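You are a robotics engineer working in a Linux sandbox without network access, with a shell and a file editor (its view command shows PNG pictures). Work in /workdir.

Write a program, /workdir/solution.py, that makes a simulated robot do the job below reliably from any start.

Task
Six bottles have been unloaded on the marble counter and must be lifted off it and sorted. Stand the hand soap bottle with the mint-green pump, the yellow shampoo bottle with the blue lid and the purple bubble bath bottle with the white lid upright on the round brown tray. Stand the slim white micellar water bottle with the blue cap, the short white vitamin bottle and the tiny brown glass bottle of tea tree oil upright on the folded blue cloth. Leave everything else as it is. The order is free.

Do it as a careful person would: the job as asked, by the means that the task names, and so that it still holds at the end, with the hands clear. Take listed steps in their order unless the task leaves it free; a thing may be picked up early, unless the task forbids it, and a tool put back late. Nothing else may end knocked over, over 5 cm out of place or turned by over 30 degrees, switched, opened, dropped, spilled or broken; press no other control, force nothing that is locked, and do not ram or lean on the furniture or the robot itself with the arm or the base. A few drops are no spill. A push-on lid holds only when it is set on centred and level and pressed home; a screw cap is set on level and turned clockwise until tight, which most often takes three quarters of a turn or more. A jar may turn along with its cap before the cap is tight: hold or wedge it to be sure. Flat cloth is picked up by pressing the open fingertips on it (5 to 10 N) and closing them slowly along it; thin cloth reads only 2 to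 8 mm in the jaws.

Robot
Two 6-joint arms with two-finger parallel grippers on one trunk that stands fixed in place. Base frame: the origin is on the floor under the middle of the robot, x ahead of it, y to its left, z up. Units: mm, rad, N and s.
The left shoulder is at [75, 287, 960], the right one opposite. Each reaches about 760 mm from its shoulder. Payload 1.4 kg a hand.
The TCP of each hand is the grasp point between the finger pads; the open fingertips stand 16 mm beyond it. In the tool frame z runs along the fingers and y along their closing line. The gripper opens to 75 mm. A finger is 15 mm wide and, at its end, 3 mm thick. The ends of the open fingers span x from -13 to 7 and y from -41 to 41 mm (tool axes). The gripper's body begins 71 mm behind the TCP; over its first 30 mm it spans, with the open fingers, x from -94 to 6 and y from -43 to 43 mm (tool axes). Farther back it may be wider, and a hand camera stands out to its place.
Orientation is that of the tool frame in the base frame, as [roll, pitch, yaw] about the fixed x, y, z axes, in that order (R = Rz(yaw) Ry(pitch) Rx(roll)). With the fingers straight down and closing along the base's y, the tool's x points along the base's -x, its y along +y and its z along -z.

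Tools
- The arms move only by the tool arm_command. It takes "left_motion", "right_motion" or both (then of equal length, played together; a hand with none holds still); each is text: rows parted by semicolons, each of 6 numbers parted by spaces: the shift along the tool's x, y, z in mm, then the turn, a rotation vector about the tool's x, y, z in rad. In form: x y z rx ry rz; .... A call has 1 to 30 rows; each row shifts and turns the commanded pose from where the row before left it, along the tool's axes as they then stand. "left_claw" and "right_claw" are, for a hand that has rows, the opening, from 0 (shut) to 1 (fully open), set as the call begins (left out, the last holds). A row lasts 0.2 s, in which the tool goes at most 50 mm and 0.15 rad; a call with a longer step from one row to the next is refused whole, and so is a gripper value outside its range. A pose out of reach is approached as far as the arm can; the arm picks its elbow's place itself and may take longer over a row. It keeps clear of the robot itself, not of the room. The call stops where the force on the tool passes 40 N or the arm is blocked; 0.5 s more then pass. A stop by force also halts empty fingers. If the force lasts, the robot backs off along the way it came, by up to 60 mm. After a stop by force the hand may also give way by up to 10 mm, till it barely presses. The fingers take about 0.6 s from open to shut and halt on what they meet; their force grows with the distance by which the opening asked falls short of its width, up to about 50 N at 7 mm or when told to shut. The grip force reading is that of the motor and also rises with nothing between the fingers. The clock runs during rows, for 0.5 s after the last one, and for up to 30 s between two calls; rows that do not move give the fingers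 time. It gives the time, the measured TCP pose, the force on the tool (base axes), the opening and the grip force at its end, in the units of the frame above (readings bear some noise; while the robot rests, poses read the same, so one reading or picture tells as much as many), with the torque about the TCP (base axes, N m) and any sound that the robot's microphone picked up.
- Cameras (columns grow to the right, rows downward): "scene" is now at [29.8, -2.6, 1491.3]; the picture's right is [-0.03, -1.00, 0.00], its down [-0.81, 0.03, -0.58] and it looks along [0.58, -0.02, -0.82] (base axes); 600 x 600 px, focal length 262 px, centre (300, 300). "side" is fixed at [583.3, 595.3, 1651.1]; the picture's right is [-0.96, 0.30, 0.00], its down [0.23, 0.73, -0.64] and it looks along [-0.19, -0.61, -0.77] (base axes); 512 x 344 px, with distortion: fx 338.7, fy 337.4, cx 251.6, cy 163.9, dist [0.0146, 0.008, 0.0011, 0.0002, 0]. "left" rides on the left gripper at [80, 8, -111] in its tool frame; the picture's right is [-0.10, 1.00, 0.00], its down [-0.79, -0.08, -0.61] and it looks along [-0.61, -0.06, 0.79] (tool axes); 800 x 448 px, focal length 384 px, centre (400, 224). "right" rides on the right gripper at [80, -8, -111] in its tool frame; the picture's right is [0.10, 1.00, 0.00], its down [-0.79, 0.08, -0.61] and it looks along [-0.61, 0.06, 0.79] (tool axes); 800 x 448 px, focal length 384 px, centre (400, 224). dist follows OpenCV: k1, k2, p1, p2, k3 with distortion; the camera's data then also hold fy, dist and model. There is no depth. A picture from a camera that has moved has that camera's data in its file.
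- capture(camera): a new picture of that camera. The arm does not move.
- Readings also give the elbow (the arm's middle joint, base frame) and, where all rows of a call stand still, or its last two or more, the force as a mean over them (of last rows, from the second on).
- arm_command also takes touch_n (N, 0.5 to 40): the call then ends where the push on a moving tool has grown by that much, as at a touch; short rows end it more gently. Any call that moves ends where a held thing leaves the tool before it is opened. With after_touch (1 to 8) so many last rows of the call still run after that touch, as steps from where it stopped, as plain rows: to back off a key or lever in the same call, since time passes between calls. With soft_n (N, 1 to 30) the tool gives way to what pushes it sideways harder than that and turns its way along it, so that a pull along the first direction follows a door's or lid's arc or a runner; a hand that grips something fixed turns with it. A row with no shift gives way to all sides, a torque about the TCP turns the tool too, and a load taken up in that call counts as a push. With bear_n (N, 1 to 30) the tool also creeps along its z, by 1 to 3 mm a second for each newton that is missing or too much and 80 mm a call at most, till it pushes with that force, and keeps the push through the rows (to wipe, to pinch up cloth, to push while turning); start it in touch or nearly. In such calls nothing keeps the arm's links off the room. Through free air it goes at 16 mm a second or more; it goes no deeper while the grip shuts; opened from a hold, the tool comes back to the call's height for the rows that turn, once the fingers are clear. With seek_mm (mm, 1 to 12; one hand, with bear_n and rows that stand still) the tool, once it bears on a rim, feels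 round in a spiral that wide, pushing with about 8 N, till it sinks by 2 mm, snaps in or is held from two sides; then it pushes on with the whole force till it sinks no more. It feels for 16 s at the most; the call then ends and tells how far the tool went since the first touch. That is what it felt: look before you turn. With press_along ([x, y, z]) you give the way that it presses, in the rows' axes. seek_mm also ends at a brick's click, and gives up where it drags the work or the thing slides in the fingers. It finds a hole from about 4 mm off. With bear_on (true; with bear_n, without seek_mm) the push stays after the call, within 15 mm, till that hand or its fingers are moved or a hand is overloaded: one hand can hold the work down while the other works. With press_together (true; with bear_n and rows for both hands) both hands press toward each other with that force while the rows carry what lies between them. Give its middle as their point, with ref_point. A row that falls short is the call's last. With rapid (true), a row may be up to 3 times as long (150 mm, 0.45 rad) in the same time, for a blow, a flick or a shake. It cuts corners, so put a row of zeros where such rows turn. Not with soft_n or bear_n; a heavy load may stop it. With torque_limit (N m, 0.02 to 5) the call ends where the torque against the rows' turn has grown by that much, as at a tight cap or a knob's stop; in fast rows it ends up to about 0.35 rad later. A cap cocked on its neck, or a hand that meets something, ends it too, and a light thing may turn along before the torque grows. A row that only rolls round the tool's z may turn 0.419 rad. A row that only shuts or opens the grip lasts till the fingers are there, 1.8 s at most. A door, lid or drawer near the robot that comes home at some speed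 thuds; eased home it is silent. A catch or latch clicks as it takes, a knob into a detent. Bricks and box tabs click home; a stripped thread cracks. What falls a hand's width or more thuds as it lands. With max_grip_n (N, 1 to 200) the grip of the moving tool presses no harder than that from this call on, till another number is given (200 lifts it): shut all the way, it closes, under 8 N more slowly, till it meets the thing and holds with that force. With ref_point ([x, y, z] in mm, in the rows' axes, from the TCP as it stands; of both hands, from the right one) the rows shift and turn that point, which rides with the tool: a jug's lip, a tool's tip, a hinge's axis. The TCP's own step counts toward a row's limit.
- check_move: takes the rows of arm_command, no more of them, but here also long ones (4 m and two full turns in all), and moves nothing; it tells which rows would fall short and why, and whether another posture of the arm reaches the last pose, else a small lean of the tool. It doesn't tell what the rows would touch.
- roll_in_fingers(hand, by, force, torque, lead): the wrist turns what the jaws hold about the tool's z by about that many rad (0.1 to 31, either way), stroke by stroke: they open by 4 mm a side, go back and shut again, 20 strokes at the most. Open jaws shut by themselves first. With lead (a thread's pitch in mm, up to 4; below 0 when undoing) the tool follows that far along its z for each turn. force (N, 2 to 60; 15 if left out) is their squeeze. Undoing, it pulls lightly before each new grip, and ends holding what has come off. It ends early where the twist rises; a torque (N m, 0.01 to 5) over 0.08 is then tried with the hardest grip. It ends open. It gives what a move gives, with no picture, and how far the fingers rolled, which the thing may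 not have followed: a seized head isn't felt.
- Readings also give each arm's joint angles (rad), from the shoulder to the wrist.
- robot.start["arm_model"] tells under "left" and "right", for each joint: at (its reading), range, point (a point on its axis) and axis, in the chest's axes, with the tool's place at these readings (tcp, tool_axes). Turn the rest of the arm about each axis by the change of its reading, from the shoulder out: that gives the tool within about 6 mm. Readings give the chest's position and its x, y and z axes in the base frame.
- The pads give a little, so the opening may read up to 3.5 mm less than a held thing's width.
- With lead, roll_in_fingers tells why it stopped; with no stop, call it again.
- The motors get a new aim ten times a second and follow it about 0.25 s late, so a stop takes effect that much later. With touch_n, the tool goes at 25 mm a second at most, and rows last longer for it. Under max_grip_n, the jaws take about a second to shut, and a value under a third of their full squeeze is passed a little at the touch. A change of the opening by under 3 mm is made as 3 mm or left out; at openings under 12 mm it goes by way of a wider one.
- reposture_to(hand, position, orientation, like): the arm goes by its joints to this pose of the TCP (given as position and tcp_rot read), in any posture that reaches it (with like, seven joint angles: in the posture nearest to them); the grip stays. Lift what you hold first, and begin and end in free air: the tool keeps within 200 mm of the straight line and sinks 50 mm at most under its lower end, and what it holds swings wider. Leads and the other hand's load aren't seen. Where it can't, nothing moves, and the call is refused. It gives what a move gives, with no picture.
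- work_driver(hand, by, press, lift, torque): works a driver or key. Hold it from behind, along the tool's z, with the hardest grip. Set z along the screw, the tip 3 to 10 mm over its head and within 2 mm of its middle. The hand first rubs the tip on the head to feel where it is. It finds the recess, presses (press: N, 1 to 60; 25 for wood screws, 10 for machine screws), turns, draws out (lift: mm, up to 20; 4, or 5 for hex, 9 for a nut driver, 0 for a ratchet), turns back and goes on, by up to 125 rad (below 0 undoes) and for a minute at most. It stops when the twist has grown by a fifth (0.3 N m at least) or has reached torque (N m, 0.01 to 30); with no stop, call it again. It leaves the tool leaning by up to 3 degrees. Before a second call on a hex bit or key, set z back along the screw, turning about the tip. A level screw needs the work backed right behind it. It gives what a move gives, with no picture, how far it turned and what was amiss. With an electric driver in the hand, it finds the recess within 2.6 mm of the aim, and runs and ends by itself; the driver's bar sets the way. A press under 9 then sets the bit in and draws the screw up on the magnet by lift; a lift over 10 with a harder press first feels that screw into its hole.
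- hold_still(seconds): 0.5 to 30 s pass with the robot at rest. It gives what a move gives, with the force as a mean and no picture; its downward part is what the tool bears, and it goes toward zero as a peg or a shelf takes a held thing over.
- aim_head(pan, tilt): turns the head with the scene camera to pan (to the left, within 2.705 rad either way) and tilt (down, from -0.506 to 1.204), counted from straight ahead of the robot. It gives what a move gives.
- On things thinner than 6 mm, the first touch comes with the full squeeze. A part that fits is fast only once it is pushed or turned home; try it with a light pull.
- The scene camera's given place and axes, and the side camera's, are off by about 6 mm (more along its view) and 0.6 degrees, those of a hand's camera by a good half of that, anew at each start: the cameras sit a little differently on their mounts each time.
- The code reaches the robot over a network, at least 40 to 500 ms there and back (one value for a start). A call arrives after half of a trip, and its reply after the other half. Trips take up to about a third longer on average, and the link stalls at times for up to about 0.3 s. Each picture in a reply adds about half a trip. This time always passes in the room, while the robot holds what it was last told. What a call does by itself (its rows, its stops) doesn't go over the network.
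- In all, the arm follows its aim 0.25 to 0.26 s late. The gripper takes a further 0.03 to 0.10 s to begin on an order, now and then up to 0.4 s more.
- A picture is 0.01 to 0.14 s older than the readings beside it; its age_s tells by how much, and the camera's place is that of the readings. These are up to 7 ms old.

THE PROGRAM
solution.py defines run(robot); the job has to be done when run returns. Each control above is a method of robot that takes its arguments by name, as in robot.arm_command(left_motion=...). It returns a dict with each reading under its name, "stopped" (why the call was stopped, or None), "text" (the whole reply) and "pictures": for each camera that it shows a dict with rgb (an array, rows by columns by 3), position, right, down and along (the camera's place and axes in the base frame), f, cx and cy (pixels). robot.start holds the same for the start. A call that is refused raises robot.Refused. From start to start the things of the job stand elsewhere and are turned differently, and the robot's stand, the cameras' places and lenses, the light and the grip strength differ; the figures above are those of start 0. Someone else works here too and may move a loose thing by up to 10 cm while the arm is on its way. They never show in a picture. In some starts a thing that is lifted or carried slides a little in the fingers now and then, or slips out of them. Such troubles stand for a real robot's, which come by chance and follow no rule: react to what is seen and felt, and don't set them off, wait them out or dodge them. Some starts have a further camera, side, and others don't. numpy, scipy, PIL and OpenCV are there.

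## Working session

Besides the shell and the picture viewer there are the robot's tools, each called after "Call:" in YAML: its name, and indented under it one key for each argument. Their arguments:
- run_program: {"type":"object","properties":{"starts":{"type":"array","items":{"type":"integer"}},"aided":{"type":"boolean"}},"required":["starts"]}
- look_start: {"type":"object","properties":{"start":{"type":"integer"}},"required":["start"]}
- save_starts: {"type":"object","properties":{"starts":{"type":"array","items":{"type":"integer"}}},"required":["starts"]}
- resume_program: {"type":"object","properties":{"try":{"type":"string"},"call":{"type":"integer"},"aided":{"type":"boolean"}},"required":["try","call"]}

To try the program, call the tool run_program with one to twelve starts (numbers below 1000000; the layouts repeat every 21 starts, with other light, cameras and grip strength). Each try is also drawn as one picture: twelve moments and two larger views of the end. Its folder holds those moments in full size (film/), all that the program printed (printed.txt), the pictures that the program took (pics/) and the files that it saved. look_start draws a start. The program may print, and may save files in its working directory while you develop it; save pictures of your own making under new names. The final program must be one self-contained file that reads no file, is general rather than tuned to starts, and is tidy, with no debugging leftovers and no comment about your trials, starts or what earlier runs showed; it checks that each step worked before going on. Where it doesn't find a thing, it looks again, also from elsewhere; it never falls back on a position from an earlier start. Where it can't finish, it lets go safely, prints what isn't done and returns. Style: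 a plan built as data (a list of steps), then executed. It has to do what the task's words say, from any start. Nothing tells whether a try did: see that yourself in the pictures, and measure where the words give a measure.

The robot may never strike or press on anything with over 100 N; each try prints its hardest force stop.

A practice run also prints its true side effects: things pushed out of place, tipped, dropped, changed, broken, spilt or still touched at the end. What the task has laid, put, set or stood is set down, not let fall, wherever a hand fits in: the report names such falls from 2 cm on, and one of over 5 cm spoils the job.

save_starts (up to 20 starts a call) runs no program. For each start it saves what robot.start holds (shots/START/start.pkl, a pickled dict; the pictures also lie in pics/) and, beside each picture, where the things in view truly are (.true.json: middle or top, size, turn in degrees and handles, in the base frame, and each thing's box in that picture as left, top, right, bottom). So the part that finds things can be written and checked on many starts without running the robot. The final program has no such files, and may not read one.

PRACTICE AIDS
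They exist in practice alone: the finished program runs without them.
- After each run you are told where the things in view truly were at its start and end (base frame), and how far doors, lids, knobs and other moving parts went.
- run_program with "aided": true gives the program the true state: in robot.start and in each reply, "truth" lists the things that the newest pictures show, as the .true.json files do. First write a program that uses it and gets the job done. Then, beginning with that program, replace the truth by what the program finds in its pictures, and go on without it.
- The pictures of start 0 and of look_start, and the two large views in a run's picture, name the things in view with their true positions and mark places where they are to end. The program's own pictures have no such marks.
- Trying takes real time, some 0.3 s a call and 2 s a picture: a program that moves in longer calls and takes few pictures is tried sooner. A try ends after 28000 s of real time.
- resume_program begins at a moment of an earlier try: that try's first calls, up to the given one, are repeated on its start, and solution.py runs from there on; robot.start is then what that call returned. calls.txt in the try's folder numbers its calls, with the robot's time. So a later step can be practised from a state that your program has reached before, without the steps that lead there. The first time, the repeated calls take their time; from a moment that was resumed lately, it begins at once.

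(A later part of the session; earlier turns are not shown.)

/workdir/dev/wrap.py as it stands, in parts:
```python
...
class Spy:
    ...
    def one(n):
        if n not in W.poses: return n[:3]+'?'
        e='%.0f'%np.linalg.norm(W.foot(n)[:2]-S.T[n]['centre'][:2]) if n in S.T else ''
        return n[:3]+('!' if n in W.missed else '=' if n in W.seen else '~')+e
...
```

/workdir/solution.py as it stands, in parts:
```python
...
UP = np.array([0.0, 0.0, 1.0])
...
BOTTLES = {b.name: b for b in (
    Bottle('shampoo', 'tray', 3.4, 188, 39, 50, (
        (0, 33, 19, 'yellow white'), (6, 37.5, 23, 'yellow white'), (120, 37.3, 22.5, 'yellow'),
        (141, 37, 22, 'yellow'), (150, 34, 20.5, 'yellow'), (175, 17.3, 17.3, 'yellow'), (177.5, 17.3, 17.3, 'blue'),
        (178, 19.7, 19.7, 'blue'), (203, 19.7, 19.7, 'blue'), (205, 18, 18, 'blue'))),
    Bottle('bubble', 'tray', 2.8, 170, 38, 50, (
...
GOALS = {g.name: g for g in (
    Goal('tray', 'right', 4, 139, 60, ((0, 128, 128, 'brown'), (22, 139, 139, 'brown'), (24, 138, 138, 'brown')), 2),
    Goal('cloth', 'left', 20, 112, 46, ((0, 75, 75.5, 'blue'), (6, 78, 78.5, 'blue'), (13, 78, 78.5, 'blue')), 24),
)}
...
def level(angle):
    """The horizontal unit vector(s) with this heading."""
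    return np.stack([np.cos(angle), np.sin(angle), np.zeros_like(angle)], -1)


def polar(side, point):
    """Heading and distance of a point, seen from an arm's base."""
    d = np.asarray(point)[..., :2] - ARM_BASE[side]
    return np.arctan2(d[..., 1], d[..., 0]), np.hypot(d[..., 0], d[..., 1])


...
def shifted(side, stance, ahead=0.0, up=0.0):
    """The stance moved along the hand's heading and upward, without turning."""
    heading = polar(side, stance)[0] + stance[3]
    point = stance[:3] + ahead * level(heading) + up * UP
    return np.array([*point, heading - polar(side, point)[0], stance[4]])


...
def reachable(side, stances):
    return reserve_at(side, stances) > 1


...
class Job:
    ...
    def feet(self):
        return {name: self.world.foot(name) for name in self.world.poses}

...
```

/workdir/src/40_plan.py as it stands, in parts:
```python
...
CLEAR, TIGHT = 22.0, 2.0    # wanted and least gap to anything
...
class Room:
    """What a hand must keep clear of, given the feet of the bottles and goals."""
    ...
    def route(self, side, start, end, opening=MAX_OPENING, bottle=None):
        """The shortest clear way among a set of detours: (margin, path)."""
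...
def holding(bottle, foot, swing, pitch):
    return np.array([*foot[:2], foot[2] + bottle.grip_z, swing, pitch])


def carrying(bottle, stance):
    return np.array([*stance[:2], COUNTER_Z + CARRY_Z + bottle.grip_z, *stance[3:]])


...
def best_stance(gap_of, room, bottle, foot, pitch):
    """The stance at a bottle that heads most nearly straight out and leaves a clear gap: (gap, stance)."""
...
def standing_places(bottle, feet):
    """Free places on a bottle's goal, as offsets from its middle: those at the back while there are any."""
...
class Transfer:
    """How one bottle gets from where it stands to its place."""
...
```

```bash
cd /workdir && cat src/30_arm.py src/40_plan.py
```

```text
# --------------------------------------------------------------------------
# Moving an arm
# --------------------------------------------------------------------------

MAX_OPENING = 75.0
MAX_ROWS = 30


class Trouble(Exception):
    """A step did not work."""


def stance_gap(a, b):
    """Length of a move in mm, a turn counted at the hand's size."""
    d = np.asarray(b) - np.asarray(a)
    return np.maximum(np.linalg.norm(d[..., :3], axis=-1), 300 * np.linalg.norm(d[..., 3:], axis=-1))


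def leg(a, b, step, ease=False):
    """Stances from a (left out) to b, at most a step apart."""
    count = max(1, int(np.ceil(stance_gap(a, b) / step)))
    pace = np.ones(count)
    if ease and count > 1:
        pace = np.concatenate([[0.3, 0.7], pace[1:], [0.7, 0.3]])
    return a + (np.cumsum(pace) / pace.sum())[:, None] * (np.asarray(b) - a)


class Arm:
    """One arm, steered in true stances.

    The command is the wanted pose, less the pose error that the hand camera
    has shown, plus the sag under the load, plus a trim against friction.
    """

    def __init__(self, robot, side, world):
        self.robot, self.side, self.world = robot, side, world
        self.reading = robot.start
        self.load, self.weight = None, 0.0
        self.take_up()
        self.finger_pictures = [robot.start['pictures'][side]]
        self.mount = self.drawn_mount = relative(self.command, camera_pose(self.finger_pictures[0]))

    def read_pose(self):
        return (np.array(self.reading[f'{self.side}_position'], float),
                Rotation.from_euler('xyz', self.reading[f'{self.side}_tcp_rot']).as_matrix())

    def pose(self):
        return self.world.true_pose(self.side, self.read_pose())

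    def stance(self):
        point, axes = self.pose()
        heading = np.arctan2(-axes[0, 1], axes[1, 1])
        pitch = np.arctan2(axes[:, 2] @ level(heading), -axes[2, 2])
        return np.array([*point, heading - polar(self.side, point)[0], pitch])

    @property
    def opening(self):
        return self.reading[f'{self.side}_opening']

    def look(self):
        """Take a picture with the hand's camera and tell the world model."""
        picture = self.robot.capture(camera=self.side)['pictures'][self.side]
        if len(self.finger_pictures) < 5 and self.opening > MAX_OPENING - 1:
            self.finger_pictures.append(picture)
            self.mount = find_mount(self.finger_pictures, self.drawn_mount, self.opening)
        read = composed(camera_pose(picture), inverse(self.drawn_mount))
        self.world.observe(self.side, picture, read, self.mount, self.opening, self.load)

    def command_for(self, stance, weight, trim):
        point, axes = self.world.read_pose(self.side, (stance[:3], tool_axes(self.side, stance)))
        drop, tilt = sag(self.side, point, axes, weight)
        return point - drop + trim[:3], turn(trim[3:] - tilt) @ axes

    def send(self, poses, opening=None):
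        """Command these tool poses, one row each."""
        poses = list(poses)
        while poses:
            rows, sent = [], self.command
            while poses and len(rows) < MAX_ROWS:
                point, axes = self.command
                shift, spin = axes.T @ (poses[0][0] - point), rotvec_of(axes.T @ poses[0][1])
                share = 1 / max(1.0, np.linalg.norm(shift) / 45, np.linalg.norm(spin) / 0.13)
                if share == 1:
                    poses.pop(0)
                rows.append(' '.join(f'{v * share:.5f}' for v in (*shift, *spin)))
                self.command = point + axes @ shift * share, axes @ turn(spin * share)
            arguments = {f'{self.side}_motion': ';'.join(rows)}
            if opening is not None:
                arguments[f'{self.side}_claw'] = float(np.clip(opening / MAX_OPENING, 0, 1))
            try:
                self.reading = self.robot.arm_command(**arguments)
            except self.robot.Refused as refusal:
                self.command = sent
                raise Trouble(f'the {self.side} arm refused a move: {refusal}') from refusal
            if self.reading['stopped']:
                self.take_up()
                raise Trouble(f"the {self.side} arm was stopped: {self.reading['stopped']}")

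    def take_up(self):
        """Go on from where the tool is, after the robot gave up a command."""
        self.command = self.read_pose()
        self.aim, self.trim = self.stance(), np.zeros(6)

    def move(self, path, step=35.0, opening=None):
        """Go through the stances of a path, by at most a step per row."""
        stances = np.concatenate([leg(a, b, step, ease=True) for a, b in zip([self.aim, *path], path)])
        fade = np.linspace(1, 0, len(stances) + 1)[1:]
        trim, self.trim, self.aim = self.trim, np.zeros(6), stances[-1]
        self.send([self.command_for(s, self.weight, trim * f) for s, f in zip(stances, fade)], opening)

    def nudge(self, stance, step=12.0):
        """Make a short move, keeping the trim."""
        stances, self.aim = leg(self.aim, stance, step), np.array(stance)
        self.send([self.command_for(s, self.weight, self.trim) for s in stances])

    def settle(self, tolerance=1.5, tries=4):
        """Trim the command until the readings agree with the aim."""
        for _ in range(tries):
            miss = twist_between(self.pose(), (self.aim[:3], tool_axes(self.side, self.aim)))
            if np.linalg.norm(miss[:3]) < tolerance and np.linalg.norm(miss[3:]) < tolerance / 110:
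                break
            self.trim = self.trim + 0.7 * miss
            self.nudge(self.aim)

    def shift_load(self, weight):
        """Take a standing thing's weight up, or hand it back, without moving."""
        weights, self.weight = np.linspace(self.weight, weight, 5)[1:], weight
        self.send([self.command_for(self.aim, w, self.trim) for w in weights])

    def jaws(self, opening, rows=2):
        self.send([self.command] * rows, opening)

    def touch_down(self, floor):
        """Lower the load in short steps until the hand stops sinking."""
        contact, heights = floor + self.load.grip_z, [self.stance()[2]]
        while heights[-1] > contact - 25 and len(heights) < 40:
            self.nudge(self.aim - [0, 0, np.clip((heights[-1] - contact) / 2, 3, 10), 0, 0])
            heights.append(self.stance()[2])
            resting = len(heights) > 3 and heights[-3] - heights[-1] < 1 and heights[-1] < contact + 4
            if resting or len(heights) > 5 and heights[-5] - heights[-1] < 1.5:
                self.aim, self.trim = self.stance() - [0, 0, 2, 0, 0], np.zeros(6)
                return
        raise Trouble('the bottle met nothing to stand on')


# --------------------------------------------------------------------------
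# Free space and the planning of transfers
# --------------------------------------------------------------------------

CLEAR, TIGHT = 22.0, 2.0    # wanted and least gap to anything
CARRY_Z = 40.0              # of a carried bottle's foot above the counter
STANDOFF = 72.0             # of the hand from a bottle before it closes in
BENCH_X, BENCH_Z, WALL_Y = 165.0, 900.0, -560.0
PARK = {'left': stance_at('left', 0.65, 290, 1072, np.radians(22)),
        'right': stance_at('right', -0.1, 240, 1072, np.radians(22))}


def hand_balls(opening):
    """The hand and wrist as balls [x, y, z, radius] in the tool frame."""
    finger = [(2, 13, 2), (-7, 13, 2), (1, 0, 3), (-14, 0, 3), (0, -15, 5), (-22, -15, 5), (-2, -32, 7),
              (-32, -32, 7), (-4, -55, 11), (-30, -55, 11), (-58, -58, 10), (-86, -64, 9)]
    balls = [(x, s * (opening / 2 + r), z, r) for s in (-1, 1) for x, z, r in finger]
    balls += [(x, y, -84, 14) for x in (-8, -32, -56, -80) for y in (-36, -12, 12, 36)]
    balls += [(-44, 0, z, 34) for z in (-115, -140, -165, -190, -215, -240)]
    balls += [(x, 0, -124, 10) for x in (0, 16, 32, 48, 64)]
    balls += [(89, y, -122, 19) for y in (-9, 9)]
    return np.array(balls, float)


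def bottle_posts(bottle, foot):
    """A standing bottle as upright cylinders [x, y, top, radius]."""
    posts = [(*foot[:2], foot[2] + bottle.height, bottle.spout)] if bottle.spout else []
    for low, high in reversed(list(zip(bottle.profile, bottle.profile[1:]))):
        if not posts or max(low[1], high[1]) > posts[-1][3]:
            posts.append((*foot[:2], foot[2] + high[0], max(low[1], high[1])))
    return posts


def gap_to_posts(points, radii, posts):
    """For each row of balls, the least gap to any post."""
    beside = np.linalg.norm(points[..., None, :2] - posts[:, :2], axis=-1) - posts[:, 3]
    above = points[..., None, 2] - posts[:, 2]
    gap = np.where((beside > 0) & (above > 0), np.hypot(beside, above), np.maximum(beside, above))
    return (gap.min(-1, initial=1e3) - radii).min(-1)


def dense(path):
    return np.concatenate([path[:1]] + [leg(a, b, 15.0) for a, b in zip(path, path[1:])])


def lengths_along(path):
    return np.concatenate([[0], np.cumsum(stance_gap(path[:-1], path[1:]))])


def split(path, length):
    """A path cut in two at this length along it; a short rest stays with the first part."""
    lengths = lengths_along(path)
    if lengths[-1] < 1.3 * length:
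        return path, []
    cut = np.array([np.interp(length, lengths, column) for column in np.transpose(path)])
    count = np.searchsorted(lengths, length)
    return [*path[:count], cut], [cut, *path[count:]]


class Room:
    """What a hand must keep clear of, given the feet of the bottles and goals."""

    def __init__(self, feet, without=None):
        self.tall = np.reshape([post for name, foot in feet.items() if name in BOTTLES and name != without
                                for post in bottle_posts(BOTTLES[name], foot)], (-1, 4))
        self.low = np.reshape([(*foot[:2], COUNTER_Z + GOALS[name].height, GOALS[name].radius)
                               for name, foot in feet.items() if name in GOALS], (-1, 4))

    def gaps(self, side, stances, opening, bottle):
        """For each stance, the least gap of the hand and of the bottle that it may carry."""
        balls = hand_balls(opening)
        points = stances[:, None, :3] + np.einsum('nij,mj->nmi', tool_axes(side, stances), balls[:, :3])
        radii = balls[:, 3]
        bench = np.maximum(points[..., 0] - BENCH_X, points[..., 2] - BENCH_Z)
        below = (np.minimum(points[..., 2] - COUNTER_Z, bench) - radii).min(-1)
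        wall = np.maximum((points[..., 1] - WALL_Y - radii).min(-1), 6)
        gaps = [gap_to_posts(points, radii, self.tall), 2 * gap_to_posts(points, radii, self.low), 2 * below, wall]
        if bottle is not None:
            beside = np.linalg.norm(stances[:, None, :2] - self.tall[:, :2], axis=-1) - self.tall[:, 3] - bottle.radius
            above = stances[:, None, 2] - bottle.grip_z - self.tall[:, 2] - 12
            gaps.append(np.maximum(beside, above).min(-1, initial=1e3))
        return np.min(gaps, axis=0)

    def gap(self, side, path, opening=MAX_OPENING, bottle=None):
        """The least gap along a path; negative where it hits something or leaves the arm's reach."""
        stances = dense(path)
        return self.gaps(side, stances, opening, bottle).min() if reachable(side, stances).all() else -np.inf

    def margin(self, side, path, opening=MAX_OPENING, bottle=None):
        """Like gap, but a path is excused for being tight where its ends are."""
        stances = dense(path)
        lengths, reserves = lengths_along(stances), reserve_at(side, stances)
        if (reserves < min(1, reserves[0], reserves[-1]) - 0.3).any():
            return -np.inf
        gaps = self.gaps(side, stances, opening, bottle)
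        due = np.minimum(gaps[0] + 0.15 * lengths, max(gaps[-1], TIGHT) + 0.15 * (lengths[-1] - lengths)) - 2
        return np.where(gaps < due, gaps, CLEAR).min(initial=CLEAR)

    def route(self, side, start, end, opening=MAX_OPENING, bottle=None):
        """The shortest clear way among a set of detours: (margin, path)."""
        def cost(path):
            climb = max(s[2] for s in path) - max(start[2], end[2])
            return lengths_along(path)[-1] + (20 * climb if bottle else 0)

        best, best_merit = (-np.inf, [start, end]), -np.inf
        for path in sorted((level_detours if bottle else high_detours)(side, start, end), key=cost):
            if CLEAR - cost(path) / 150 <= best_merit:
                break
            margin = self.margin(side, path, opening, bottle)
            merit = margin - cost(path) / 150 - (100 if margin < TIGHT else 0)
            if merit > best_merit:
                best, best_merit = (margin, path), merit
        return best


def level_detours(side, start, end):
    """Paths for a loaded hand: straight, round by way of another distance, or the same higher up."""
    (heading_a, far_a), (heading_b, far_b) = polar(side, start), polar(side, end)
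    yield [start, end]
    for rise, far in itertools.product((0, 70, 125, 190), np.arange(290, max(far_a, far_b) + 1, 45)):
        a = stance_at(side, heading_a, far, start[2] + rise, start[4], start[3])
        b = stance_at(side, heading_b, far, end[2] + rise, end[4], end[3])
        ends = [[s + [0, 0, rise, 0, 0]] if rise else [] for s in (start, end)]
        middles = [[a, b], [a], [b]]
        middles += [[stance_at(side, h, far, a[2], a[4])] for h in (heading_b - 0.25, heading_b + 0.25)]
        for middle in middles:
            yield [start, *ends[0], *middle, *ends[1], end]


def high_detours(side, start, end):
    """Paths for an empty hand, which may draw back and rise at either end."""
    def ways_out(stance):
        yield []
        for back, top in itertools.product((0, 50, 110, 190), (0, 970, 1030, 1085)):
            if top > stance[2] + 10 or back and not top:
                yield [shifted(side, stance, -back, max(0, top - stance[2]))]
        for back in (0, 50, 110):
            above = stance_at(side, polar(side, stance)[0], min(polar(side, stance)[1] - back, 420), 1075, stance[4])
            yield [shifted(side, stance, -back), above]

    for first, last in itertools.product(ways_out(start), ways_out(end)):
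        yield [start, *first, *last[::-1], end]


def overlook(side, point, aside=0.0):
    """A stance above all bottles from which the hand's camera sees this point."""
    heading, distance = polar(side, point)
    return stance_at(side, heading + aside, np.clip(distance - 190, 240, 370), 1072, np.radians(22), -aside / 2)


def holding(bottle, foot, swing, pitch):
    return np.array([*foot[:2], foot[2] + bottle.grip_z, swing, pitch])


def carrying(bottle, stance):
    return np.array([*stance[:2], COUNTER_Z + CARRY_Z + bottle.grip_z, *stance[3:]])


def facing(bottle, grasp):
    return shifted(bottle.side, grasp, -STANDOFF, 22)


def leaving(bottle, place):
    return shifted(bottle.side, place, -bottle.radius - 40, 14)


def release_opening(bottle):
    return min(MAX_OPENING, bottle.grip_width + 20)


def grasp_gap(room, bottle, grasp):
    return room.gap(bottle.side, [facing(bottle, grasp), grasp, carrying(bottle, grasp)])


def place_gap(room, bottle, place):
    return room.gap(bottle.side, [carrying(bottle, place), place, leaving(bottle, place)], release_opening(bottle))


def best_stance(gap_of, room, bottle, foot, pitch):
    """The stance at a bottle that heads most nearly straight out and leaves a clear gap: (gap, stance)."""
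    best, best_merit = (-np.inf, holding(bottle, foot, 0.0, pitch)), -np.inf
    for swing in np.radians([0, 10, -10, 20, -20, 30, -30, 42, -42]):
        if CLEAR - 14 * abs(swing) <= best_merit:
            break
        stance = holding(bottle, foot, swing, pitch)
        gap = min(gap_of(room, bottle, stance), CLEAR)
        if gap - 14 * abs(swing) > best_merit:
            best, best_merit = (gap, stance), gap - 14 * abs(swing)
    return best


def standing_places(bottle, feet):
    """Free places on a bottle's goal, as offsets from its middle: those at the back while there are any."""
    goal = GOALS[bottle.goal]
    heading = polar(bottle.side, feet[goal.name])[0]

    def is_free(offset):
        return all(np.linalg.norm((feet[goal.name] + offset - feet[name])[:2]) > bottle.radius + other.radius + 8
                   for name, other in BOTTLES.items() if name in feet and other is not bottle)

    for angles in ([60, -60], [180], range(0, 360, 30)):
        offsets = [goal.spread * level(heading + angle) + goal.floor * UP for angle in np.radians(angles)]
        if any(map(is_free, offsets)):
            return list(filter(is_free, offsets))
    return []


@dataclass
class Transfer:
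    """How one bottle gets from where it stands to its place."""
    bottle: Bottle
    grasp: np.ndarray
    offset: np.ndarray      # of its place from the goal's middle
    merit: float


def plan_transfer(bottle, feet):
    """The transfer with the widest gaps; None if there is no clear one."""
    side, room, best = bottle.side, Room(feet, bottle.name), None
    for rank, offset in enumerate(standing_places(bottle, feet)):
        spot = feet[bottle.goal] + offset
        pitches = [pitch for pitch in np.radians(np.arange(bottle.min_pitch, 83, 2)) if all(
            reachable(side, shifted(side, carrying(bottle, holding(bottle, foot, 0, pitch)), 10, 12))
            for foot in (spot, feet[bottle.name]))]
        for extra, pitch in enumerate(pitches[:13:4]):
            gap_a, grasp = best_stance(grasp_gap, room, bottle, feet[bottle.name], pitch)
            gap_b, place = best_stance(place_gap, room, bottle, spot, pitch)
            cost = 2 * extra + 0.5 * rank + 8 * (abs(grasp[3]) + abs(place[3]))
            if min(gap_a, gap_b) < TIGHT or best and min(gap_a, gap_b) - cost <= best.merit:
                continue
            gap_c, path = room.route(side, carrying(bottle, grasp), carrying(bottle, place), bottle.grip_width, bottle)
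            cost += 25 * (max(s[2] for s in path) > path[0][2] + 1)
            if gap_c >= TIGHT and (best is None or min(gap_a, gap_b, gap_c) - cost > best.merit):
                best = Transfer(bottle, grasp, offset, min(gap_a, gap_b, gap_c) - cost)
    return best


def plan_order(bottles, feet):
    """The bottles that can be moved, each at the turn when its way is clearest."""
    feet, order, waiting = dict(feet), [], list(bottles)

    def merit(transfer):
        bottle = transfer.bottle
        same_arm = bool(order) and order[-1].side == bottle.side
        return transfer.merit - polar(bottle.side, feet[bottle.name])[1] / 100 + 3 * same_arm

    while transfers := list(filter(None, (plan_transfer(bottle, feet) for bottle in waiting))):
        chosen = max(transfers, key=merit)
        feet[chosen.bottle.name] = feet[chosen.bottle.goal] + chosen.offset
        order.append(chosen.bottle)
        waiting.remove(chosen.bottle)
    return order
```

```bash
cd /workdir && cat src/50_job.py dev/wrap.py dev/mock.py
```

```text
# --------------------------------------------------------------------------
# The steps of the job
# --------------------------------------------------------------------------

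SLIDE_LIMIT = 9.0       # a bottle that has slid farther in the lift is gripped anew
MAX_GRIPS, MAX_ROUNDS = 5, 14


class Job:
    """The robot, what it knows, and the steps that plans are made of. A step raises Trouble if it fails."""

    def __init__(self, robot):
        self.robot, self.world = robot, World()
        self.arms = {side: Arm(robot, side, self.world) for side in ARM_BASE}
        self.arm = self.arms['left']    # the one at work
        self.transfer = None
        self.between_fingers = None
        self.grips = dict.fromkeys(BOTTLES, 0)

    def execute(self, plan):
        """Run the steps of a plan until one fails; tells whether all were done."""
        for step in plan:
            try:
                step.action(self, step.subject)
            except Trouble as trouble:
                print(f'{step} failed: {trouble}')
                self.let_go()
                return False
        return True

    # What is known

    def feet(self):
        return {name: self.world.foot(name) for name in self.world.poses}

    def lost(self):
        return [name for name in SHAPES if not self.world.knows(name)]

    def in_place(self, bottle):
        if not (self.world.knows(bottle.name) and self.world.knows(bottle.goal)):
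            return False
        offset = self.world.foot(bottle.name) - self.world.foot(bottle.goal)
        return np.linalg.norm(offset[:2]) < GOALS[bottle.goal].spread + 18

    def undone(self):
        return [bottle for bottle in BOTTLES.values() if not self.in_place(bottle)]

    def movable(self):
        return [bottle for bottle in self.undone() if self.grips[bottle.name] < MAX_GRIPS
                and self.world.knows(bottle.name) and self.world.knows(bottle.goal)]

    def need(self, *names):
        for name in names:
            if not self.world.knows(name):
                raise Trouble(f'the {name} is not where it was')

    def grasp(self, bottle):
        """The planned grasp, at the place where the bottle was last seen."""
        self.need(bottle.name)
        planned = self.transfer.grasp
        grasp = holding(bottle, self.world.foot(bottle.name), *planned[3:])
        if stance_gap(grasp, planned) > 20:
            raise Trouble('the bottle has moved')
        return grasp

    # Looking

    def travel(self, side, stance):
        """Take an empty hand to a stance by a clear way, with the other arm parked."""
        if side != self.arm.side:
            self.travel(self.arm.side, PARK[self.arm.side])
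            self.arm = self.arms[side]
        if stance_gap(self.arm.aim, stance) > 1:
            self.arm.move(self.clear_route(stance)[1:], opening=MAX_OPENING)

    def clear_route(self, stance):
        margin, path = Room(self.feet()).route(self.arm.side, self.arm.aim, stance)
        if margin < TIGHT:
            raise Trouble('there is no clear way')
        return path

    def survey_from(self, lookout):
        self.travel(lookout.side, lookout.stance)
        self.arm.look()

    def search_from(self, lookout):
        if self.lost():
            self.survey_from(lookout)

    def search_from_above(self, camera):
        if self.lost():
            self.park(self.arm.side)
            picture = self.robot.capture(camera=camera)['pictures'][camera]
            self.world.observe(camera, picture, camera_pose(picture), (np.zeros(3), np.eye(3)))

    def inspect(self, goal):
        """Look at a goal until each bottle that should stand on it has been seen."""
        unseen = {bottle.name for bottle in BOTTLES.values() if bottle.goal == goal.name and self.in_place(bottle)}
        for aside in (0.0, 0.35, -0.35):
            if unseen:
                self.travel(goal.side, overlook(goal.side, self.world.foot(goal.name), aside))
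                self.arm.look()
                unseen -= set(self.world.seen)
        self.world.missed |= unseen & set(self.world.poses)

    def park(self, side):
        self.travel(side, PARK[side])

    # Moving a bottle

    def size_up(self, bottle):
        """Look at a bottle from above and choose how to take it and where to stand it."""
        self.need(bottle.name)
        self.travel(bottle.side, overlook(bottle.side, self.world.foot(bottle.name)))
        self.arm.look()
        self.need(bottle.name, bottle.goal)
        self.transfer = plan_transfer(bottle, self.feet())
        if self.transfer is None:
            raise Trouble('there is no room to move it')

    def approach(self, bottle):
        """Come to face a bottle, with looks on the way in case something is moved."""
        path = self.clear_route(facing(bottle, self.grasp(bottle)))
        while path:
            if Room(self.feet()).margin(bottle.side, path) < TIGHT:
                raise Trouble('something is in the way')
            part, path = split(path, max(60, 0.45 * lengths_along(path)[-1]))
            self.arm.move(part[1:])
            self.arm.look()
            self.grasp(bottle)

    def grip(self, bottle):
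        arm = self.arm
        self.grips[bottle.name] += 1
        self.between_fingers = bottle
        arm.move([shifted(arm.side, self.grasp(bottle), -45, 8)], 20)
        arm.settle()
        arm.look()
        grasp = self.grasp(bottle)
        if bottle.name not in self.world.seen or grasp_gap(Room(self.feet(), bottle.name), bottle, grasp) < TIGHT:
            raise Trouble('the bottle is hidden or hemmed in')
        arm.nudge(grasp)
        arm.settle()
        arm.jaws(0, rows=3)
        if abs(arm.opening - bottle.grip_width) > 8:
            raise Trouble(f'the jaws shut to {arm.opening:.0f} mm')
        foot, axes = relative(arm.pose(), self.world.poses.pop(bottle.name))
        arm.load = Load(bottle, (foot - [0, (foot + bottle.grip_z * axes[:, 2])[1], 0], axes))

    def check_load(self):
        if self.arm.opening < 10:
            raise Trouble('the bottle has slipped out')
        self.arm.look()

    def lift(self, bottle):
        arm = self.arm
        arm.shift_load(bottle.weight)
        arm.move([carrying(bottle, arm.aim)], 12)
        self.check_load()
        if arm.load.slide > SLIDE_LIMIT or abs(arm.opening - bottle.grip_width) > 8:
            raise Trouble('the bottle has slid in the jaws')

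    def carry(self, bottle):
        """Take the load to above its place in stages, with a look after each."""
        arm, path, spot = self.arm, None, np.zeros(3)
        for _ in range(20):
            self.need(bottle.goal)
            room, hang = Room(self.feet()), np.array([0, 0, arm.load.grip_z - bottle.grip_z, 0, 0])
            new_spot = self.world.foot(bottle.goal) + self.transfer.offset
            if np.linalg.norm(new_spot - spot) > 8 or path and room.margin(arm.side, path, arm.opening, bottle) < TIGHT:
                spot = new_spot
                gap, place = best_stance(place_gap, room, bottle, spot, arm.aim[4])
                margin, path = room.route(arm.side, arm.aim - hang, carrying(bottle, place), arm.opening, bottle)
                if min(gap, margin) < TIGHT:
                    raise Trouble('there is no clear way to its place')
            if not path:
                return
            part, path = split(path, 110)
            arm.move([stance + hang for stance in part[1:]], 20)
            arm.settle(3.0, tries=2)
            self.check_load()
        raise Trouble('its place keeps changing')

    def set_down(self, bottle):
        self.arm.touch_down(self.world.floor_at(self.arm.aim[:3]))
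        self.release(bottle)

    def release(self, bottle):
        arm = self.arm
        if arm.load:
            self.world.put(bottle.name, composed(arm.pose(), arm.load.pose_now), 6)
            arm.load = None
            arm.shift_load(0.0)
        arm.jaws(arm.opening + 7)
        arm.jaws(max(arm.opening, release_opening(bottle)))

    def back_off(self, bottle):
        self.between_fingers = None
        self.arm.move([leaving(bottle, self.arm.aim)], 15)
        self.arm.look()

    def withdraw(self, bottle):
        self.back_off(bottle)
        if not self.in_place(bottle):
            raise Trouble('the bottle does not stand in its place')

    def put_back(self, bottle):
        """Lower the load where it is if the ground is even there, or else where it came from."""
        arm = self.arm
        floors = self.world.floor_at(arm.aim[:3] + (bottle.radius + 15) * level(np.arange(0, 6.3, 0.4)))
        if np.ptp(floors) > 0 or arm.aim[2] - arm.load.grip_z > COUNTER_Z + CARRY_Z + 20:
            hang = np.array([0, 0, arm.load.grip_z - bottle.grip_z, 0, 0])
            start = carrying(bottle, self.transfer.grasp)
            margin, path = Room(self.feet()).route(arm.side, arm.aim - hang, start, arm.opening, bottle)
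            if margin >= TIGHT:
                arm.move([stance + hang for stance in path[1:]], 20)
        arm.touch_down(self.world.floor_at(arm.aim[:3]))

    def let_go(self):
        """Free the hand safely after a failed step."""
        bottle = self.between_fingers
        if bottle is None:
            return
        if self.arm.load and self.arm.opening > 10:
            with suppress(Trouble):
                self.put_back(bottle)
        for action in (self.release, self.back_off):
            with suppress(Trouble):
                action(bottle)


# --------------------------------------------------------------------------
# The plans
# --------------------------------------------------------------------------

@dataclass(frozen=True)
class Lookout:
    """A place above all bottles from which a hand's camera sees a part of the counter."""
    side: str
    heading: float
    distance: float = 240.0
    pitch: float = 19.0

    @property
    def name(self):
        return f'{self.side} hand'

    @property
    def stance(self):
        return stance_at(self.side, self.heading, self.distance, 1072, np.radians(self.pitch))


@dataclass(frozen=True)
class Step:
    action: Callable
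    subject: object

    def __str__(self):
        return f"{self.action.__name__.replace('_', ' ')} ({getattr(self.subject, 'name', self.subject)})"


SURVEY = [Step(Job.survey_from, Lookout(side, heading))
          for side, headings in (('left', (-0.5, -0.15, 0.3)), ('right', (-0.1, 0.25, 0.6))) for heading in headings]

SEARCH = [Step(Job.search_from, Lookout(side, heading, distance, pitch))
          for distance, pitch in ((350, 22), (240, 19), (260, 36))
          for side, headings in (('right', (-0.25, 0.1, 0.45, 0.8)), ('left', (-0.75, -0.35, 0.05, 0.45)))
          for heading in headings] + [Step(Job.search_from_above, 'scene')]

TRANSFER = (Job.size_up, Job.approach, Job.grip, Job.lift, Job.carry, Job.set_down, Job.withdraw)


def sorting_plan(order):
    """Move these bottles one after the other, then look over both goals."""
    transfers = [Step(action, bottle) for bottle in order for action in TRANSFER]
    return transfers + [Step(Job.inspect, goal) for goal in GOALS.values()]


def run(robot):
    job, idle_rounds = Job(robot), 0
    try:
        job.execute(SURVEY)
        for _ in range(MAX_ROUNDS):
            job.execute(SEARCH)
            order = plan_order(job.movable(), job.feet())
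            idle_rounds += not order
            if job.execute(sorting_plan(order)) and not job.undone() or idle_rounds == 2:
                break
    finally:
        job.let_go()
        job.execute([Step(Job.park, job.arm.side)])
    for bottle in job.undone():
        print(f'Not done: the {bottle.name} bottle does not stand on the {bottle.goal}.')
    if not job.undone():
        print('All six bottles stand in their places.')


# ---- dev wrapper
import pickle,time,traceback
_out=open('out.txt','w'); _print=print
def log(*a): _out.write(' '.join(str(x) for x in a)+'\n'); _out.flush()
def print(*a): log('PRINT',*a); _print(*a)
np.set_printoptions(precision=1,suppress=True,linewidth=200)
TN={'soap':'hand soap bottle','shampoo':'junior shampoo bottle','bubble':'bubble bath bottle','micellar':'micellar water bottle','vitamin':'pill bottle','oil':'oil dropper bottle','tray':'round tray','cloth':'folded cleaning cloth'}
class Spy:
    def __init__(s,robot): s.r=robot; s.Refused=robot.Refused; s.log=[]; s.T={}; s.tag=''; s.job=None; s.fresh=set(); s.upd(robot.start); s.start=s.strip(robot.start); s.last=s.start; s.head=dict(s.start,pictures={c:{a:b for a,b in p.items() if a!='rgb'} for c,p in s.start['pictures'].items()},truth=robot.start.get('truth'))
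    def strip(s,r): return {k:v for k,v in r.items() if k!='truth'}
    def upd(s,r):
        s.fresh=set()
        for t in r.get('truth',[]):
            n=next((k for k,v in TN.items() if v==t['name']),t['name'])
            if 'centre' not in t:
                if n!='tray': continue
                t=dict(t,centre=[*t['top'][:2],812.],foot_top_z=[800.,824.])
            o=s.T.get(n); held=s.job and (s.job.between_fingers and s.job.between_fingers.name==n or s.tag.endswith('(%s)'%n) and s.tag.startswith(('withdraw','set down')))
            if o and n not in('lid','pump collar','soap pump') and 'flip' not in n and not held and np.linalg.norm(np.array(o['centre'])-t['centre'])>6: log('   MOVED',len(s.log),n,o['centre'],t['centre'],t.get('tilt'),'at',s.tag,s.last['left_position'],s.last['right_position'])
            s.T[n]=t; s.fresh.add(n)
    def arm_command(s,**k):
        r=s.r.arm_command(**k); s.last=s.strip(r); s.log.append(dict(s.last,args=k,tag=s.tag))
        extra=[l for l in r['text'].split('\n') if not l.startswith(('left','right','chest','time','head'))]
        if extra: log('   TEXT',len(s.log),extra)
        return s.last
    def capture(s,camera):
        r=s.r.capture(camera=camera); q=dict(r); q['tag']=s.tag; q['cam']=camera
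        q['pictures']={c:{a:b for a,b in p.items() if a!='rgb'} for c,p in r['pictures'].items()}; s.log.append(q); s.upd(r); return s.strip(r)
S=None
_observe=World.observe
def observe(W,camera,picture,read,mount,opening=None,load=None):
    before=pickle.dumps((dict(W.__dict__,seen={}),load and (load.bottle.name,load.pose,load.slide))); t0=time.process_time()
    r=_observe(W,camera,picture,read,mount,opening,load); dt=time.process_time()-t0
    S.log[-1]['obs']=dict(before=before,read=read,mount=mount,opening=opening)
    def one(n):
        if n not in W.poses: return n[:3]+'?'
        e='%.0f'%np.linalg.norm(W.foot(n)[:2]-S.T[n]['centre'][:2]) if n in S.T else ''
        return n[:3]+('!' if n in W.missed else '=' if n in W.seen else '~')+e
    x=''; b=S.job.between_fingers or S.job.transfer and S.job.transfer.bottle
    if b and b.name in W.seen: x+=' m%.2f/%.2f'%(W.seen[b.name].edge,W.seen[b.name].colour)
    if load:
        n=load.bottle.name; p=composed(S.job.arm.pose(),load.pose_now); x+=' slide %.1f open %.1f foot %.0f'%(load.slide,opening,p[0][2]-800)
        if n in S.T: x+=' true %.0f tilt %s dxy %s'%(S.T[n]['foot_top_z'][0]-800,S.T[n]['tilt'],p[0][:2]-S.T[n]['centre'][:2])
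    log('%3d %-22s %.1fs'%(len(S.log),S.tag,dt),' '.join(one(n) for n in SHAPES)+x); return r
World.observe=observe
_execute=Job.execute
def execute(job,plan):
    S.job=job
    def tagged(step):
        def f(j,x): S.tag=str(step); return step.action(j,x)
        f.__name__=step.action.__name__; return Step(f,step.subject)
    return _execute(job,[tagged(s) for s in plan])
Job.execute=execute
_touch=Arm.touch_down
def touch(a,floor):
    c=floor+a.load.grip_z; n=len(S.log); _touch(a,floor); log('    down in',len(S.log)-n,'at %.1f'%(a.stance()[2]-c),'force',a.reading[a.side+'_contact_force'])
Arm.touch_down=touch
_run=run
def run(robot):
    global S; S=Spy(robot)
    try: _run(S)
    except Exception: log(traceback.format_exc()); raise
    finally:
        pickle.dump((S.head,S.log),open('log.pkl','wb'))
        log('END',len(S.log),'calls, time',S.last['time'],' '.join('%s %.0f/%s'%(n[:3],np.linalg.norm(np.subtract(S.T[n]['centre'],S.T[b.goal]['centre'])[:2]),S.T[n]['tilt']) for n,b in BOTTLES.items() if n in S.T))
"""Offline mock: perfect perception, simple arm; tests the executive. usage: mock.py mode seeds..."""
import sys,pickle,time,os
exec(open('/workdir/t_plan.py').read().split("def check")[0].replace('[0-4]*','*'))
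np.set_printoptions(precision=1,suppress=True,linewidth=200)
class Mock:
    class Refused(Exception): pass
    def __init__(s,seed,mode):
        s.rng=np.random.default_rng(seed); s.mode=mode; s.start=pickle.load(open('/workdir/shots/%d/start.pkl'%(seed%21),'rb')); s.F=layout(seed%21)
        s.cmd={k:(np.array(s.start[k+'_position'],float),Rotation.from_euler('xyz',s.start[k+'_tcp_rot']).as_matrix()) for k in ARM_BASE}; s.pose=dict(s.cmd)
        s.mount={k:relative(s.cmd[k],camera_pose(s.start['pictures'][k])) for k in ARM_BASE}; s.open=dict.fromkeys(ARM_BASE,75.); s.held=None; s.n=0; s.pics=0; s.least=99; s.moves=0; s.notes=[]
    def floor(s,p):
        for g in GOALS.values():
            if np.linalg.norm((p-s.F[g.name])[:2])<g.profile[0][1]: return 800+g.floor
        return 800
    def arm_command(s,**k):
        s.n+=1; side=[x for x in ARM_BASE if x+'_motion' in k][0]; stopped=None
        if side+'_claw' in k:
            w=75*k[side+'_claw']; p=s.pose[side][0]
            if s.held and w>s.open[side]:
                n=s.held[0]; fall=s.F[n][2]-s.floor(s.F[n]); s.F[n][2]-=fall; s.held=None
                if fall>3: s.notes.append('fall %s %.0f'%(n,fall))
            if w==0:
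                for n,b in BOTTLES.items():
                    if np.linalg.norm((s.F[n]-p)[:2])<12 and p[2]<s.F[n][2]+b.height: s.held=[n,s.F[n]-p]; w=b.grip_width
            s.open[side]=w
        for row in k[side+'_motion'].split(';'):
            v=np.array(row.split(),float); assert np.linalg.norm(v[:3])<=50 and np.linalg.norm(v[3:])<=.15
            s.cmd[side]=composed(s.cmd[side],(v[:3],turn(v[3:]))); p,R=s.cmd[side]
            if s.held: p=p+sag(side,p,R,BOTTLES[s.held[0]].weight)[0]*(s.job.arm.weight>0)
            if s.held:
                n=s.held[0]; lifted=s.F[n][2]>s.floor(s.F[n])+5
                if 's' in s.mode and lifted and s.rng.random()<.02: d=s.rng.uniform(3,18); s.held[1][2]-=d; s.notes.append('slide %s %.0f'%(n,d))
                p=np.array([*p[:2],max(p[2],s.floor(p+s.held[1])-s.held[1][2])]); s.F[n]=p+s.held[1]
                if 's' in s.mode and lifted and s.rng.random()<.01: s.F[n][2]=s.floor(s.F[n]); s.held=None; s.open[side]=0; stopped='left the tool'; s.cmd[side]=s.pose[side]=(p,R); s.notes.append('slip '+n); break
            s.pose[side]=(p,R); assert posture(side,p,R)[0]>-.3,(p,posture(side,p,R)[0])
            balls=hand_balls(max(s.open[side],0)); skip=s.job.between_fingers and s.job.between_fingers.name or s.job.transfer and s.job.transfer.bottle.name
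            s.least=min(s.least,gap_to_posts((balls[:,:3]@R.T+p)[None],balls[:,3],Room(s.F,skip).tall)[0])
        if 'm' in s.mode and s.moves<2 and s.job.transfer and s.rng.random()<.01:
            b=s.job.transfer.bottle; n=b.goal if s.rng.random()<.3 and not any(s.floor(s.F[o])>800 for o in BOTTLES if BOTTLES[o].goal==b.goal) else b.name
            for _ in range(50):
                q=s.F[n]+s.rng.uniform(50,100)*level(s.rng.uniform(0,6.3))
                if not(s.job.between_fingers and n==b.name) and 375<q[0]<720 and q[1]>-490 and all(np.linalg.norm((q-f)[:2])>SHAPES[n].radius+SHAPES[o].radius+5 for o,f in s.F.items() if o!=n) and np.linalg.norm((q-s.pose[side][0])[:2])>90: s.F[n]=q; s.moves+=1; s.notes.append('moved '+n); break
        r={'stopped':stopped}
        for x in ARM_BASE: r.update({x+'_position':s.pose[x][0],x+'_tcp_rot':Rotation.from_matrix(s.pose[x][1]).as_euler('xyz'),x+'_opening':s.open[x]})
        return r
    def capture(s,camera):
        s.pics+=1; p,R=composed(s.pose[camera],s.mount[camera]) if camera in s.pose else camera_pose(s.start['pictures']['scene'])
        return {'pictures':{camera:dict(position=p,right=R[:,0],down=R[:,1],along=R[:,2])}}
def observe(W,camera,picture,read,mount,opening=None,load=None):
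    W.seen={}
    for n in reversed(list(M.F)):
        if load and n==load.bottle.name: load.slide=(composed(read,load.pose)[0]-M.F[n])[2]; continue
        W.put(n,(M.F[n]+M.rng.normal(0,1.2,3),np.eye(3)),1); W.seen[n]=None
World.observe=observe; find_mount=lambda p,m,o:m
_init=Job.__init__
def init(j,r): _init(j,r); r.job=j
Job.__init__=init
_print=print
def print(x): M.notes.append(x.replace(' failed','').replace('the bottle ',''))
for seed in sys.argv[2:]:
    M=Mock(int(seed),sys.argv[1]); t0=time.time(); run(M)
    _print(seed,M.n,M.pics,'least %.0f'%M.least,'%.0fs'%(time.time()-t0),[int(np.linalg.norm((M.F[n]-M.F[b.goal])[:2])) for n,b in BOTTLES.items()],'; '.join(M.notes).replace('All six bottles stand in their places.','OK'),flush=True)
```

```bash
cd /workdir && python3 - <<'E'
import re
p='src/40_plan.py'; s=open(p).read()
a=s.index('def standing_places'); b=s.index('@dataclass\nclass Transfer')
s=s[:a]+'''def standing_places(bottle, feet):
    """Sets of free places on a bottle's goal, as offsets from its middle: back, front, then any."""
    goal = GOALS[bottle.goal]
    heading = polar(bottle.side, feet[goal.name])[0]

    def is_free(offset):
        return all(np.linalg.norm((feet[goal.name] + offset - feet[name])[:2]) > bottle.radius + other.radius + 8
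                   for name, other in BOTTLES.items() if name in feet and other is not bottle)

    for angles, share in (([60, -60], 1), ([180], 1), (range(0, 360, 30), 1.12), (range(0, 360, 60), 0.5)):
        offsets = [share * goal.spread * level(heading + angle) + goal.floor * UP for angle in np.radians(angles)]
        yield list(filter(is_free, offsets))


'''+s[b:]
a=s.index('def plan_transfer'); b=s.index('def plan_order')
s=s[:a]+'''def best_transfer(bottle, feet, offsets):
    """The transfer with the widest gaps to one of these places; None if there is no clear one."""
    side, room, best = bottle.side, Room(feet, bottle.name), None
    for rank, offset in enumerate(offsets):
        spot = feet[bottle.goal] + offset
        pitches = [pitch for pitch in np.radians(np.arange(bottle.min_pitch, 83, 2)) if all(
            reachable(side, shifted(side, carrying(bottle, holding(bottle, foot, 0, pitch)), 10, 12))
            for foot in (spot, feet[bottle.name]))]
        for extra, pitch in enumerate(pitches[:13:4]):
            gap_a, grasp = best_stance(grasp_gap, room, bottle, feet[bottle.name], pitch)
            gap_b, place = best_stance(place_gap, room, bottle, spot, pitch)
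            cost = 2 * extra + 0.5 * rank + 8 * (abs(grasp[3]) + abs(place[3]))
            if min(gap_a, gap_b) < TIGHT or best and min(gap_a, gap_b) - cost <= best.merit:
                continue
            gap_c, path = room.route(side, carrying(bottle, grasp), carrying(bottle, place), bottle.grip_width, bottle)
            cost += 25 * (max(s[2] for s in path) > path[0][2] + 1)
            if gap_c >= TIGHT and (best is None or min(gap_a, gap_b, gap_c) - cost > best.merit):
                best = Transfer(bottle, grasp, offset, min(gap_a, gap_b, gap_c) - cost)
    return best


def plan_transfer(bottle, feet):
    """The best transfer to the first set of places that has one; None if there is none."""
    if grasp_is_blocked(bottle, feet):
        return None
    for rank, offsets in enumerate(filter(None, standing_places(bottle, feet))):
        if transfer := best_transfer(bottle, feet, offsets):
            transfer.merit -= 40 * rank
            return transfer
    return None


'''+s[b:]
s=s.replace('''def best_transfer(''','''def grasp_is_blocked(bottle, feet):
    room = Room(feet, bottle.name)
    return all(best_stance(grasp_gap, room, bottle, feet[bottle.name], pitch)[0] < TIGHT
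               for pitch in np.radians(np.arange(bottle.min_pitch, 83, 4)))


def best_transfer(''')
open(p,'w').write(s)
E
export OMP_NUM_THREADS=1 OPENBLAS_NUM_THREADS=1
cat src/*.py dev/wrap.py > solution.py; timeout 500 python3 dev/mock.py sm 4 7 8
```

```text
4 155 67 least 7 12s [49, 62, 218, 45, 50, 44] slide shampoo 13; slip shampoo; carry (shampoo): the right arm was stopped: left the tool; slide vitamin 9; slip bubble; carry (bubble): the right arm was stopped: left the tool; slide oil 4; Not done: the soap bottle does not stand on the tray.
7 158 71 least 23 5s [63, 60, 218, 46, 45, 45] slip shampoo; lift (shampoo): the right arm was stopped: left the tool; slide shampoo 4; slip shampoo; carry (shampoo): the right arm was stopped: left the tool; slide oil 5; slide micellar 15; slip vitamin; carry (vitamin): the left arm was stopped: left the tool; slide vitamin 18; size up (soap): there is no room to move it; Not done: the soap bottle does not stand on the tray.
8 147 66 least 15 8s [61, 63, 218, 48, 46, 46] slide shampoo 6; slip bubble; carry (bubble): the right arm was stopped: left the tool; slip oil; carry (oil): the left arm was stopped: left the tool; slide oil 17; Not done: the soap bottle does not stand on the tray.
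```

Call:
run_program:
  starts: [3,13]
  aided: true

```text
start 3: the program ran to its end; ended at 339 s after 258 calls; force stops 0; side effects: none; picture: runs/009_start3/film.png
truly, at the start (base frame, mm): hand soap bottle middle [620.0, -300.0, 867.0], turned -90.0 degrees; round tray top [680.0, -90.0, 804.0], turned -90.0 degrees; junior shampoo bottle middle [535.0, -334.0, 897.0], turned -93.0 degrees; bubble bath bottle middle [456.0, -77.0, 888.0], turned -64.0 degrees; oil dropper bottle middle [480.0, 100.0, 840.0], turned -90.0 degrees; folded cleaning cloth middle [689.0, 177.0, 810.0], turned 7.0 degrees; pill bottle middle [475.0, 217.0, 848.0], turned 93.0 degrees; micellar water bottle middle [603.0, 482.0, 866.0], turned 71.0 degrees; lid middle [475.0, 217.0, 890.0], turned 93.0 degrees; lid middle [480.0, 100.0, 874.0], turned -90.0 degrees; room lights switch middle [404.0, -548.0, 1200.0], turned to 5.0 degrees (shut -5.0, open 5.0); bubble bath bottle flip lid middle [456.0, -77.0, 980.0], turned to -0.0 degrees (shut 0.0, open 150.0); junior shampoo bottle flip lid middle [535.0, -334.0, 1000.0], turned to -0.0 degrees (shut 0.0, open 150.0); basin downlight switch middle [490.0, -548.0, 1200.0], turned to 5.0 degrees (shut -5.0, open 5.0); right towel ring middle [348.0, -440.0, 657.0], turned to 0.0 degrees (shut 0.0, open 90.0); soap pump middle [619.0, -298.0, 976.0], slid to -0.0 (shut 0.0, open 12.0)
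truly, at the end (base frame, mm): hand soap bottle middle [626.0, -115.0, 871.0], turned -75.0 degrees; round tray top [680.0, -90.0, 804.0], turned -90.0 degrees; junior shampoo bottle middle [723.0, -131.0, 901.0], turned -74.0 degrees; bubble bath bottle middle [689.0, -31.0, 892.0], turned -70.0 degrees; oil dropper bottle middle [708.0, 134.0, 860.0], turned -79.0 degrees; folded cleaning cloth middle [692.0, 176.0, 810.0], turned 6.0 degrees; pill bottle middle [726.0, 211.0, 868.0], turned 98.0 degrees; micellar water bottle middle [650.0, 187.0, 887.0], turned 41.0 degrees; room lights switch middle [404.0, -548.0, 1200.0], turned to 5.0 degrees (shut -5.0, open 5.0); basin downlight switch middle [490.0, -548.0, 1200.0], turned to 5.0 degrees (shut -5.0, open 5.0); soap pump middle [625.0, -113.0, 980.0], slid to -0.0 (shut 0.0, open 12.0); pump collar middle [626.0, -115.0, 883.0], turned -75.0 degrees; right towel ring middle [348.0, -440.0, 657.0], turned to 0.0 degrees (shut 0.0, open 90.0)
truly, parts that move: room lights switch turns from -5 (shut) to 5 (open) degrees: 5 at the start, 5 to 5 on the way, 5 at the end; bubble bath bottle flip lid turns from 0 (shut) to 150 (open) degrees: -0 at the start, -0 to 0.2 on the way, -0 at the end; junior shampoo bottle flip lid turns from 0 (shut) to 150 (open) degrees: -0 at the start, -0 to 0.3 on the way, -0 at the end; basin downlight switch turns from -5 (shut) to 5 (open) degrees: 5 at the start, 5 to 5 on the way, 5 at the end; right towel ring turns from 0 (shut) to 90 (open) degrees: 0 at the start, 0 to 0 on the way, 0 at the end; soap pump slides from 0 (shut) to 12 (open) mm: -0 at the start, -0 to -0 on the way, -0 at the end; top drawer unit drawer slides from 0 (shut) to 333 (open) mm: 0 at the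 start, 0 to 0 on the way, 0 at the end
All six bottles stand in their places.

start 13: the program ran to its end; ended at 338 s after 242 calls; force stops 0; side effects: none; picture: runs/009_start13/film.png
truly, at the start (base frame, mm): hand soap bottle middle [570.0, -300.0, 867.0], turned -90.0 degrees; round tray top [630.0, -90.0, 804.0], turned -90.0 degrees; junior shampoo bottle middle [395.0, -294.0, 897.0], turned -72.0 degrees; bubble bath bottle middle [421.0, -145.0, 888.0], turned -6.0 degrees; oil dropper bottle middle [430.0, 100.0, 840.0], turned -90.0 degrees; folded cleaning cloth middle [620.0, 170.0, 810.0], turned -90.0 degrees; pill bottle middle [462.0, 307.0, 848.0], turned -131.0 degrees; micellar water bottle middle [551.0, 310.0, 866.0], turned 102.0 degrees; lid middle [430.0, 100.0, 874.0], turned -90.0 degrees; junior shampoo bottle flip lid middle [395.0, -294.0, 1000.0], turned to -0.0 degrees (shut 0.0, open 150.0); lid middle [462.0, 307.0, 890.0], turned -131.0 degrees; basin downlight switch middle [440.0, -548.0, 1200.0], turned to 5.0 degrees (shut -5.0, open 5.0); bubble bath bottle flip lid middle [421.0, -145.0, 980.0], turned to -0.0 degrees (shut 0.0, open 150.0); lid middle [551.0, 310.0, 927.0], turned 102.0 degrees; soap pump middle [569.0, -298.0, 976.0], slid to -0.0 (shut 0.0, open 12.0); pump collar middle [570.0, -300.0, 879.0], turned -90.0 degrees
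truly, at the end (base frame, mm): hand soap bottle middle [582.0, -111.0, 871.0], turned -70.0 degrees; round tray top [630.0, -90.0, 804.0], turned -90.0 degrees; junior shampoo bottle middle [677.0, -130.0, 901.0], turned -57.0 degrees; bubble bath bottle middle [641.0, -28.0, 892.0], turned -4.0 degrees; oil dropper bottle middle [659.0, 199.0, 860.0], turned -71.0 degrees; folded cleaning cloth middle [625.0, 169.0, 810.0], turned -90.0 degrees; pill bottle middle [640.0, 122.0, 868.0], turned -149.0 degrees; micellar water bottle middle [587.0, 176.0, 887.0], turned 88.0 degrees; basin downlight switch middle [440.0, -548.0, 1200.0], turned to 5.0 degrees (shut -5.0, open 5.0); soap pump middle [580.0, -109.0, 980.0], slid to -0.0 (shut 0.0, open 12.0); pump collar middle [582.0, -111.0, 883.0], turned -70.0 degrees; right towel ring middle [298.0, -440.0, 657.0], turned to 0.0 degrees (shut 0.0, open 90.0); junior shampoo bottle flip lid middle [677.0, -130.0, 1004.0], turned to -0.0 degrees (shut 0.0, open 150.0); lid middle [587.0, 176.0, 948.0], turned 88.0 degrees
truly, parts that move: junior shampoo bottle flip lid turns from 0 (shut) to 150 (open) degrees: -0 at the start, -0 to 0.3 on the way, -0 at the end; basin downlight switch turns from -5 (shut) to 5 (open) degrees: 5 at the start, 5 to 5 on the way, 5 at the end; bubble bath bottle flip lid turns from 0 (shut) to 150 (open) degrees: -0 at the start, -0 to -0 on the way, -0 at the end; soap pump slides from 0 (shut) to 12 (open) mm: -0 at the start, -0 to -0 on the way, -0 at the end; right towel ring turns from 0 (shut) to 90 (open) degrees: 0 at the start, 0 to 0 on the way, 0 at the end; top drawer unit drawer slides from 0 (shut) to 333 (open) mm: 0 at the start, 0 to 0 on the way, 0 at the end
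All six bottles stand in their places.
```

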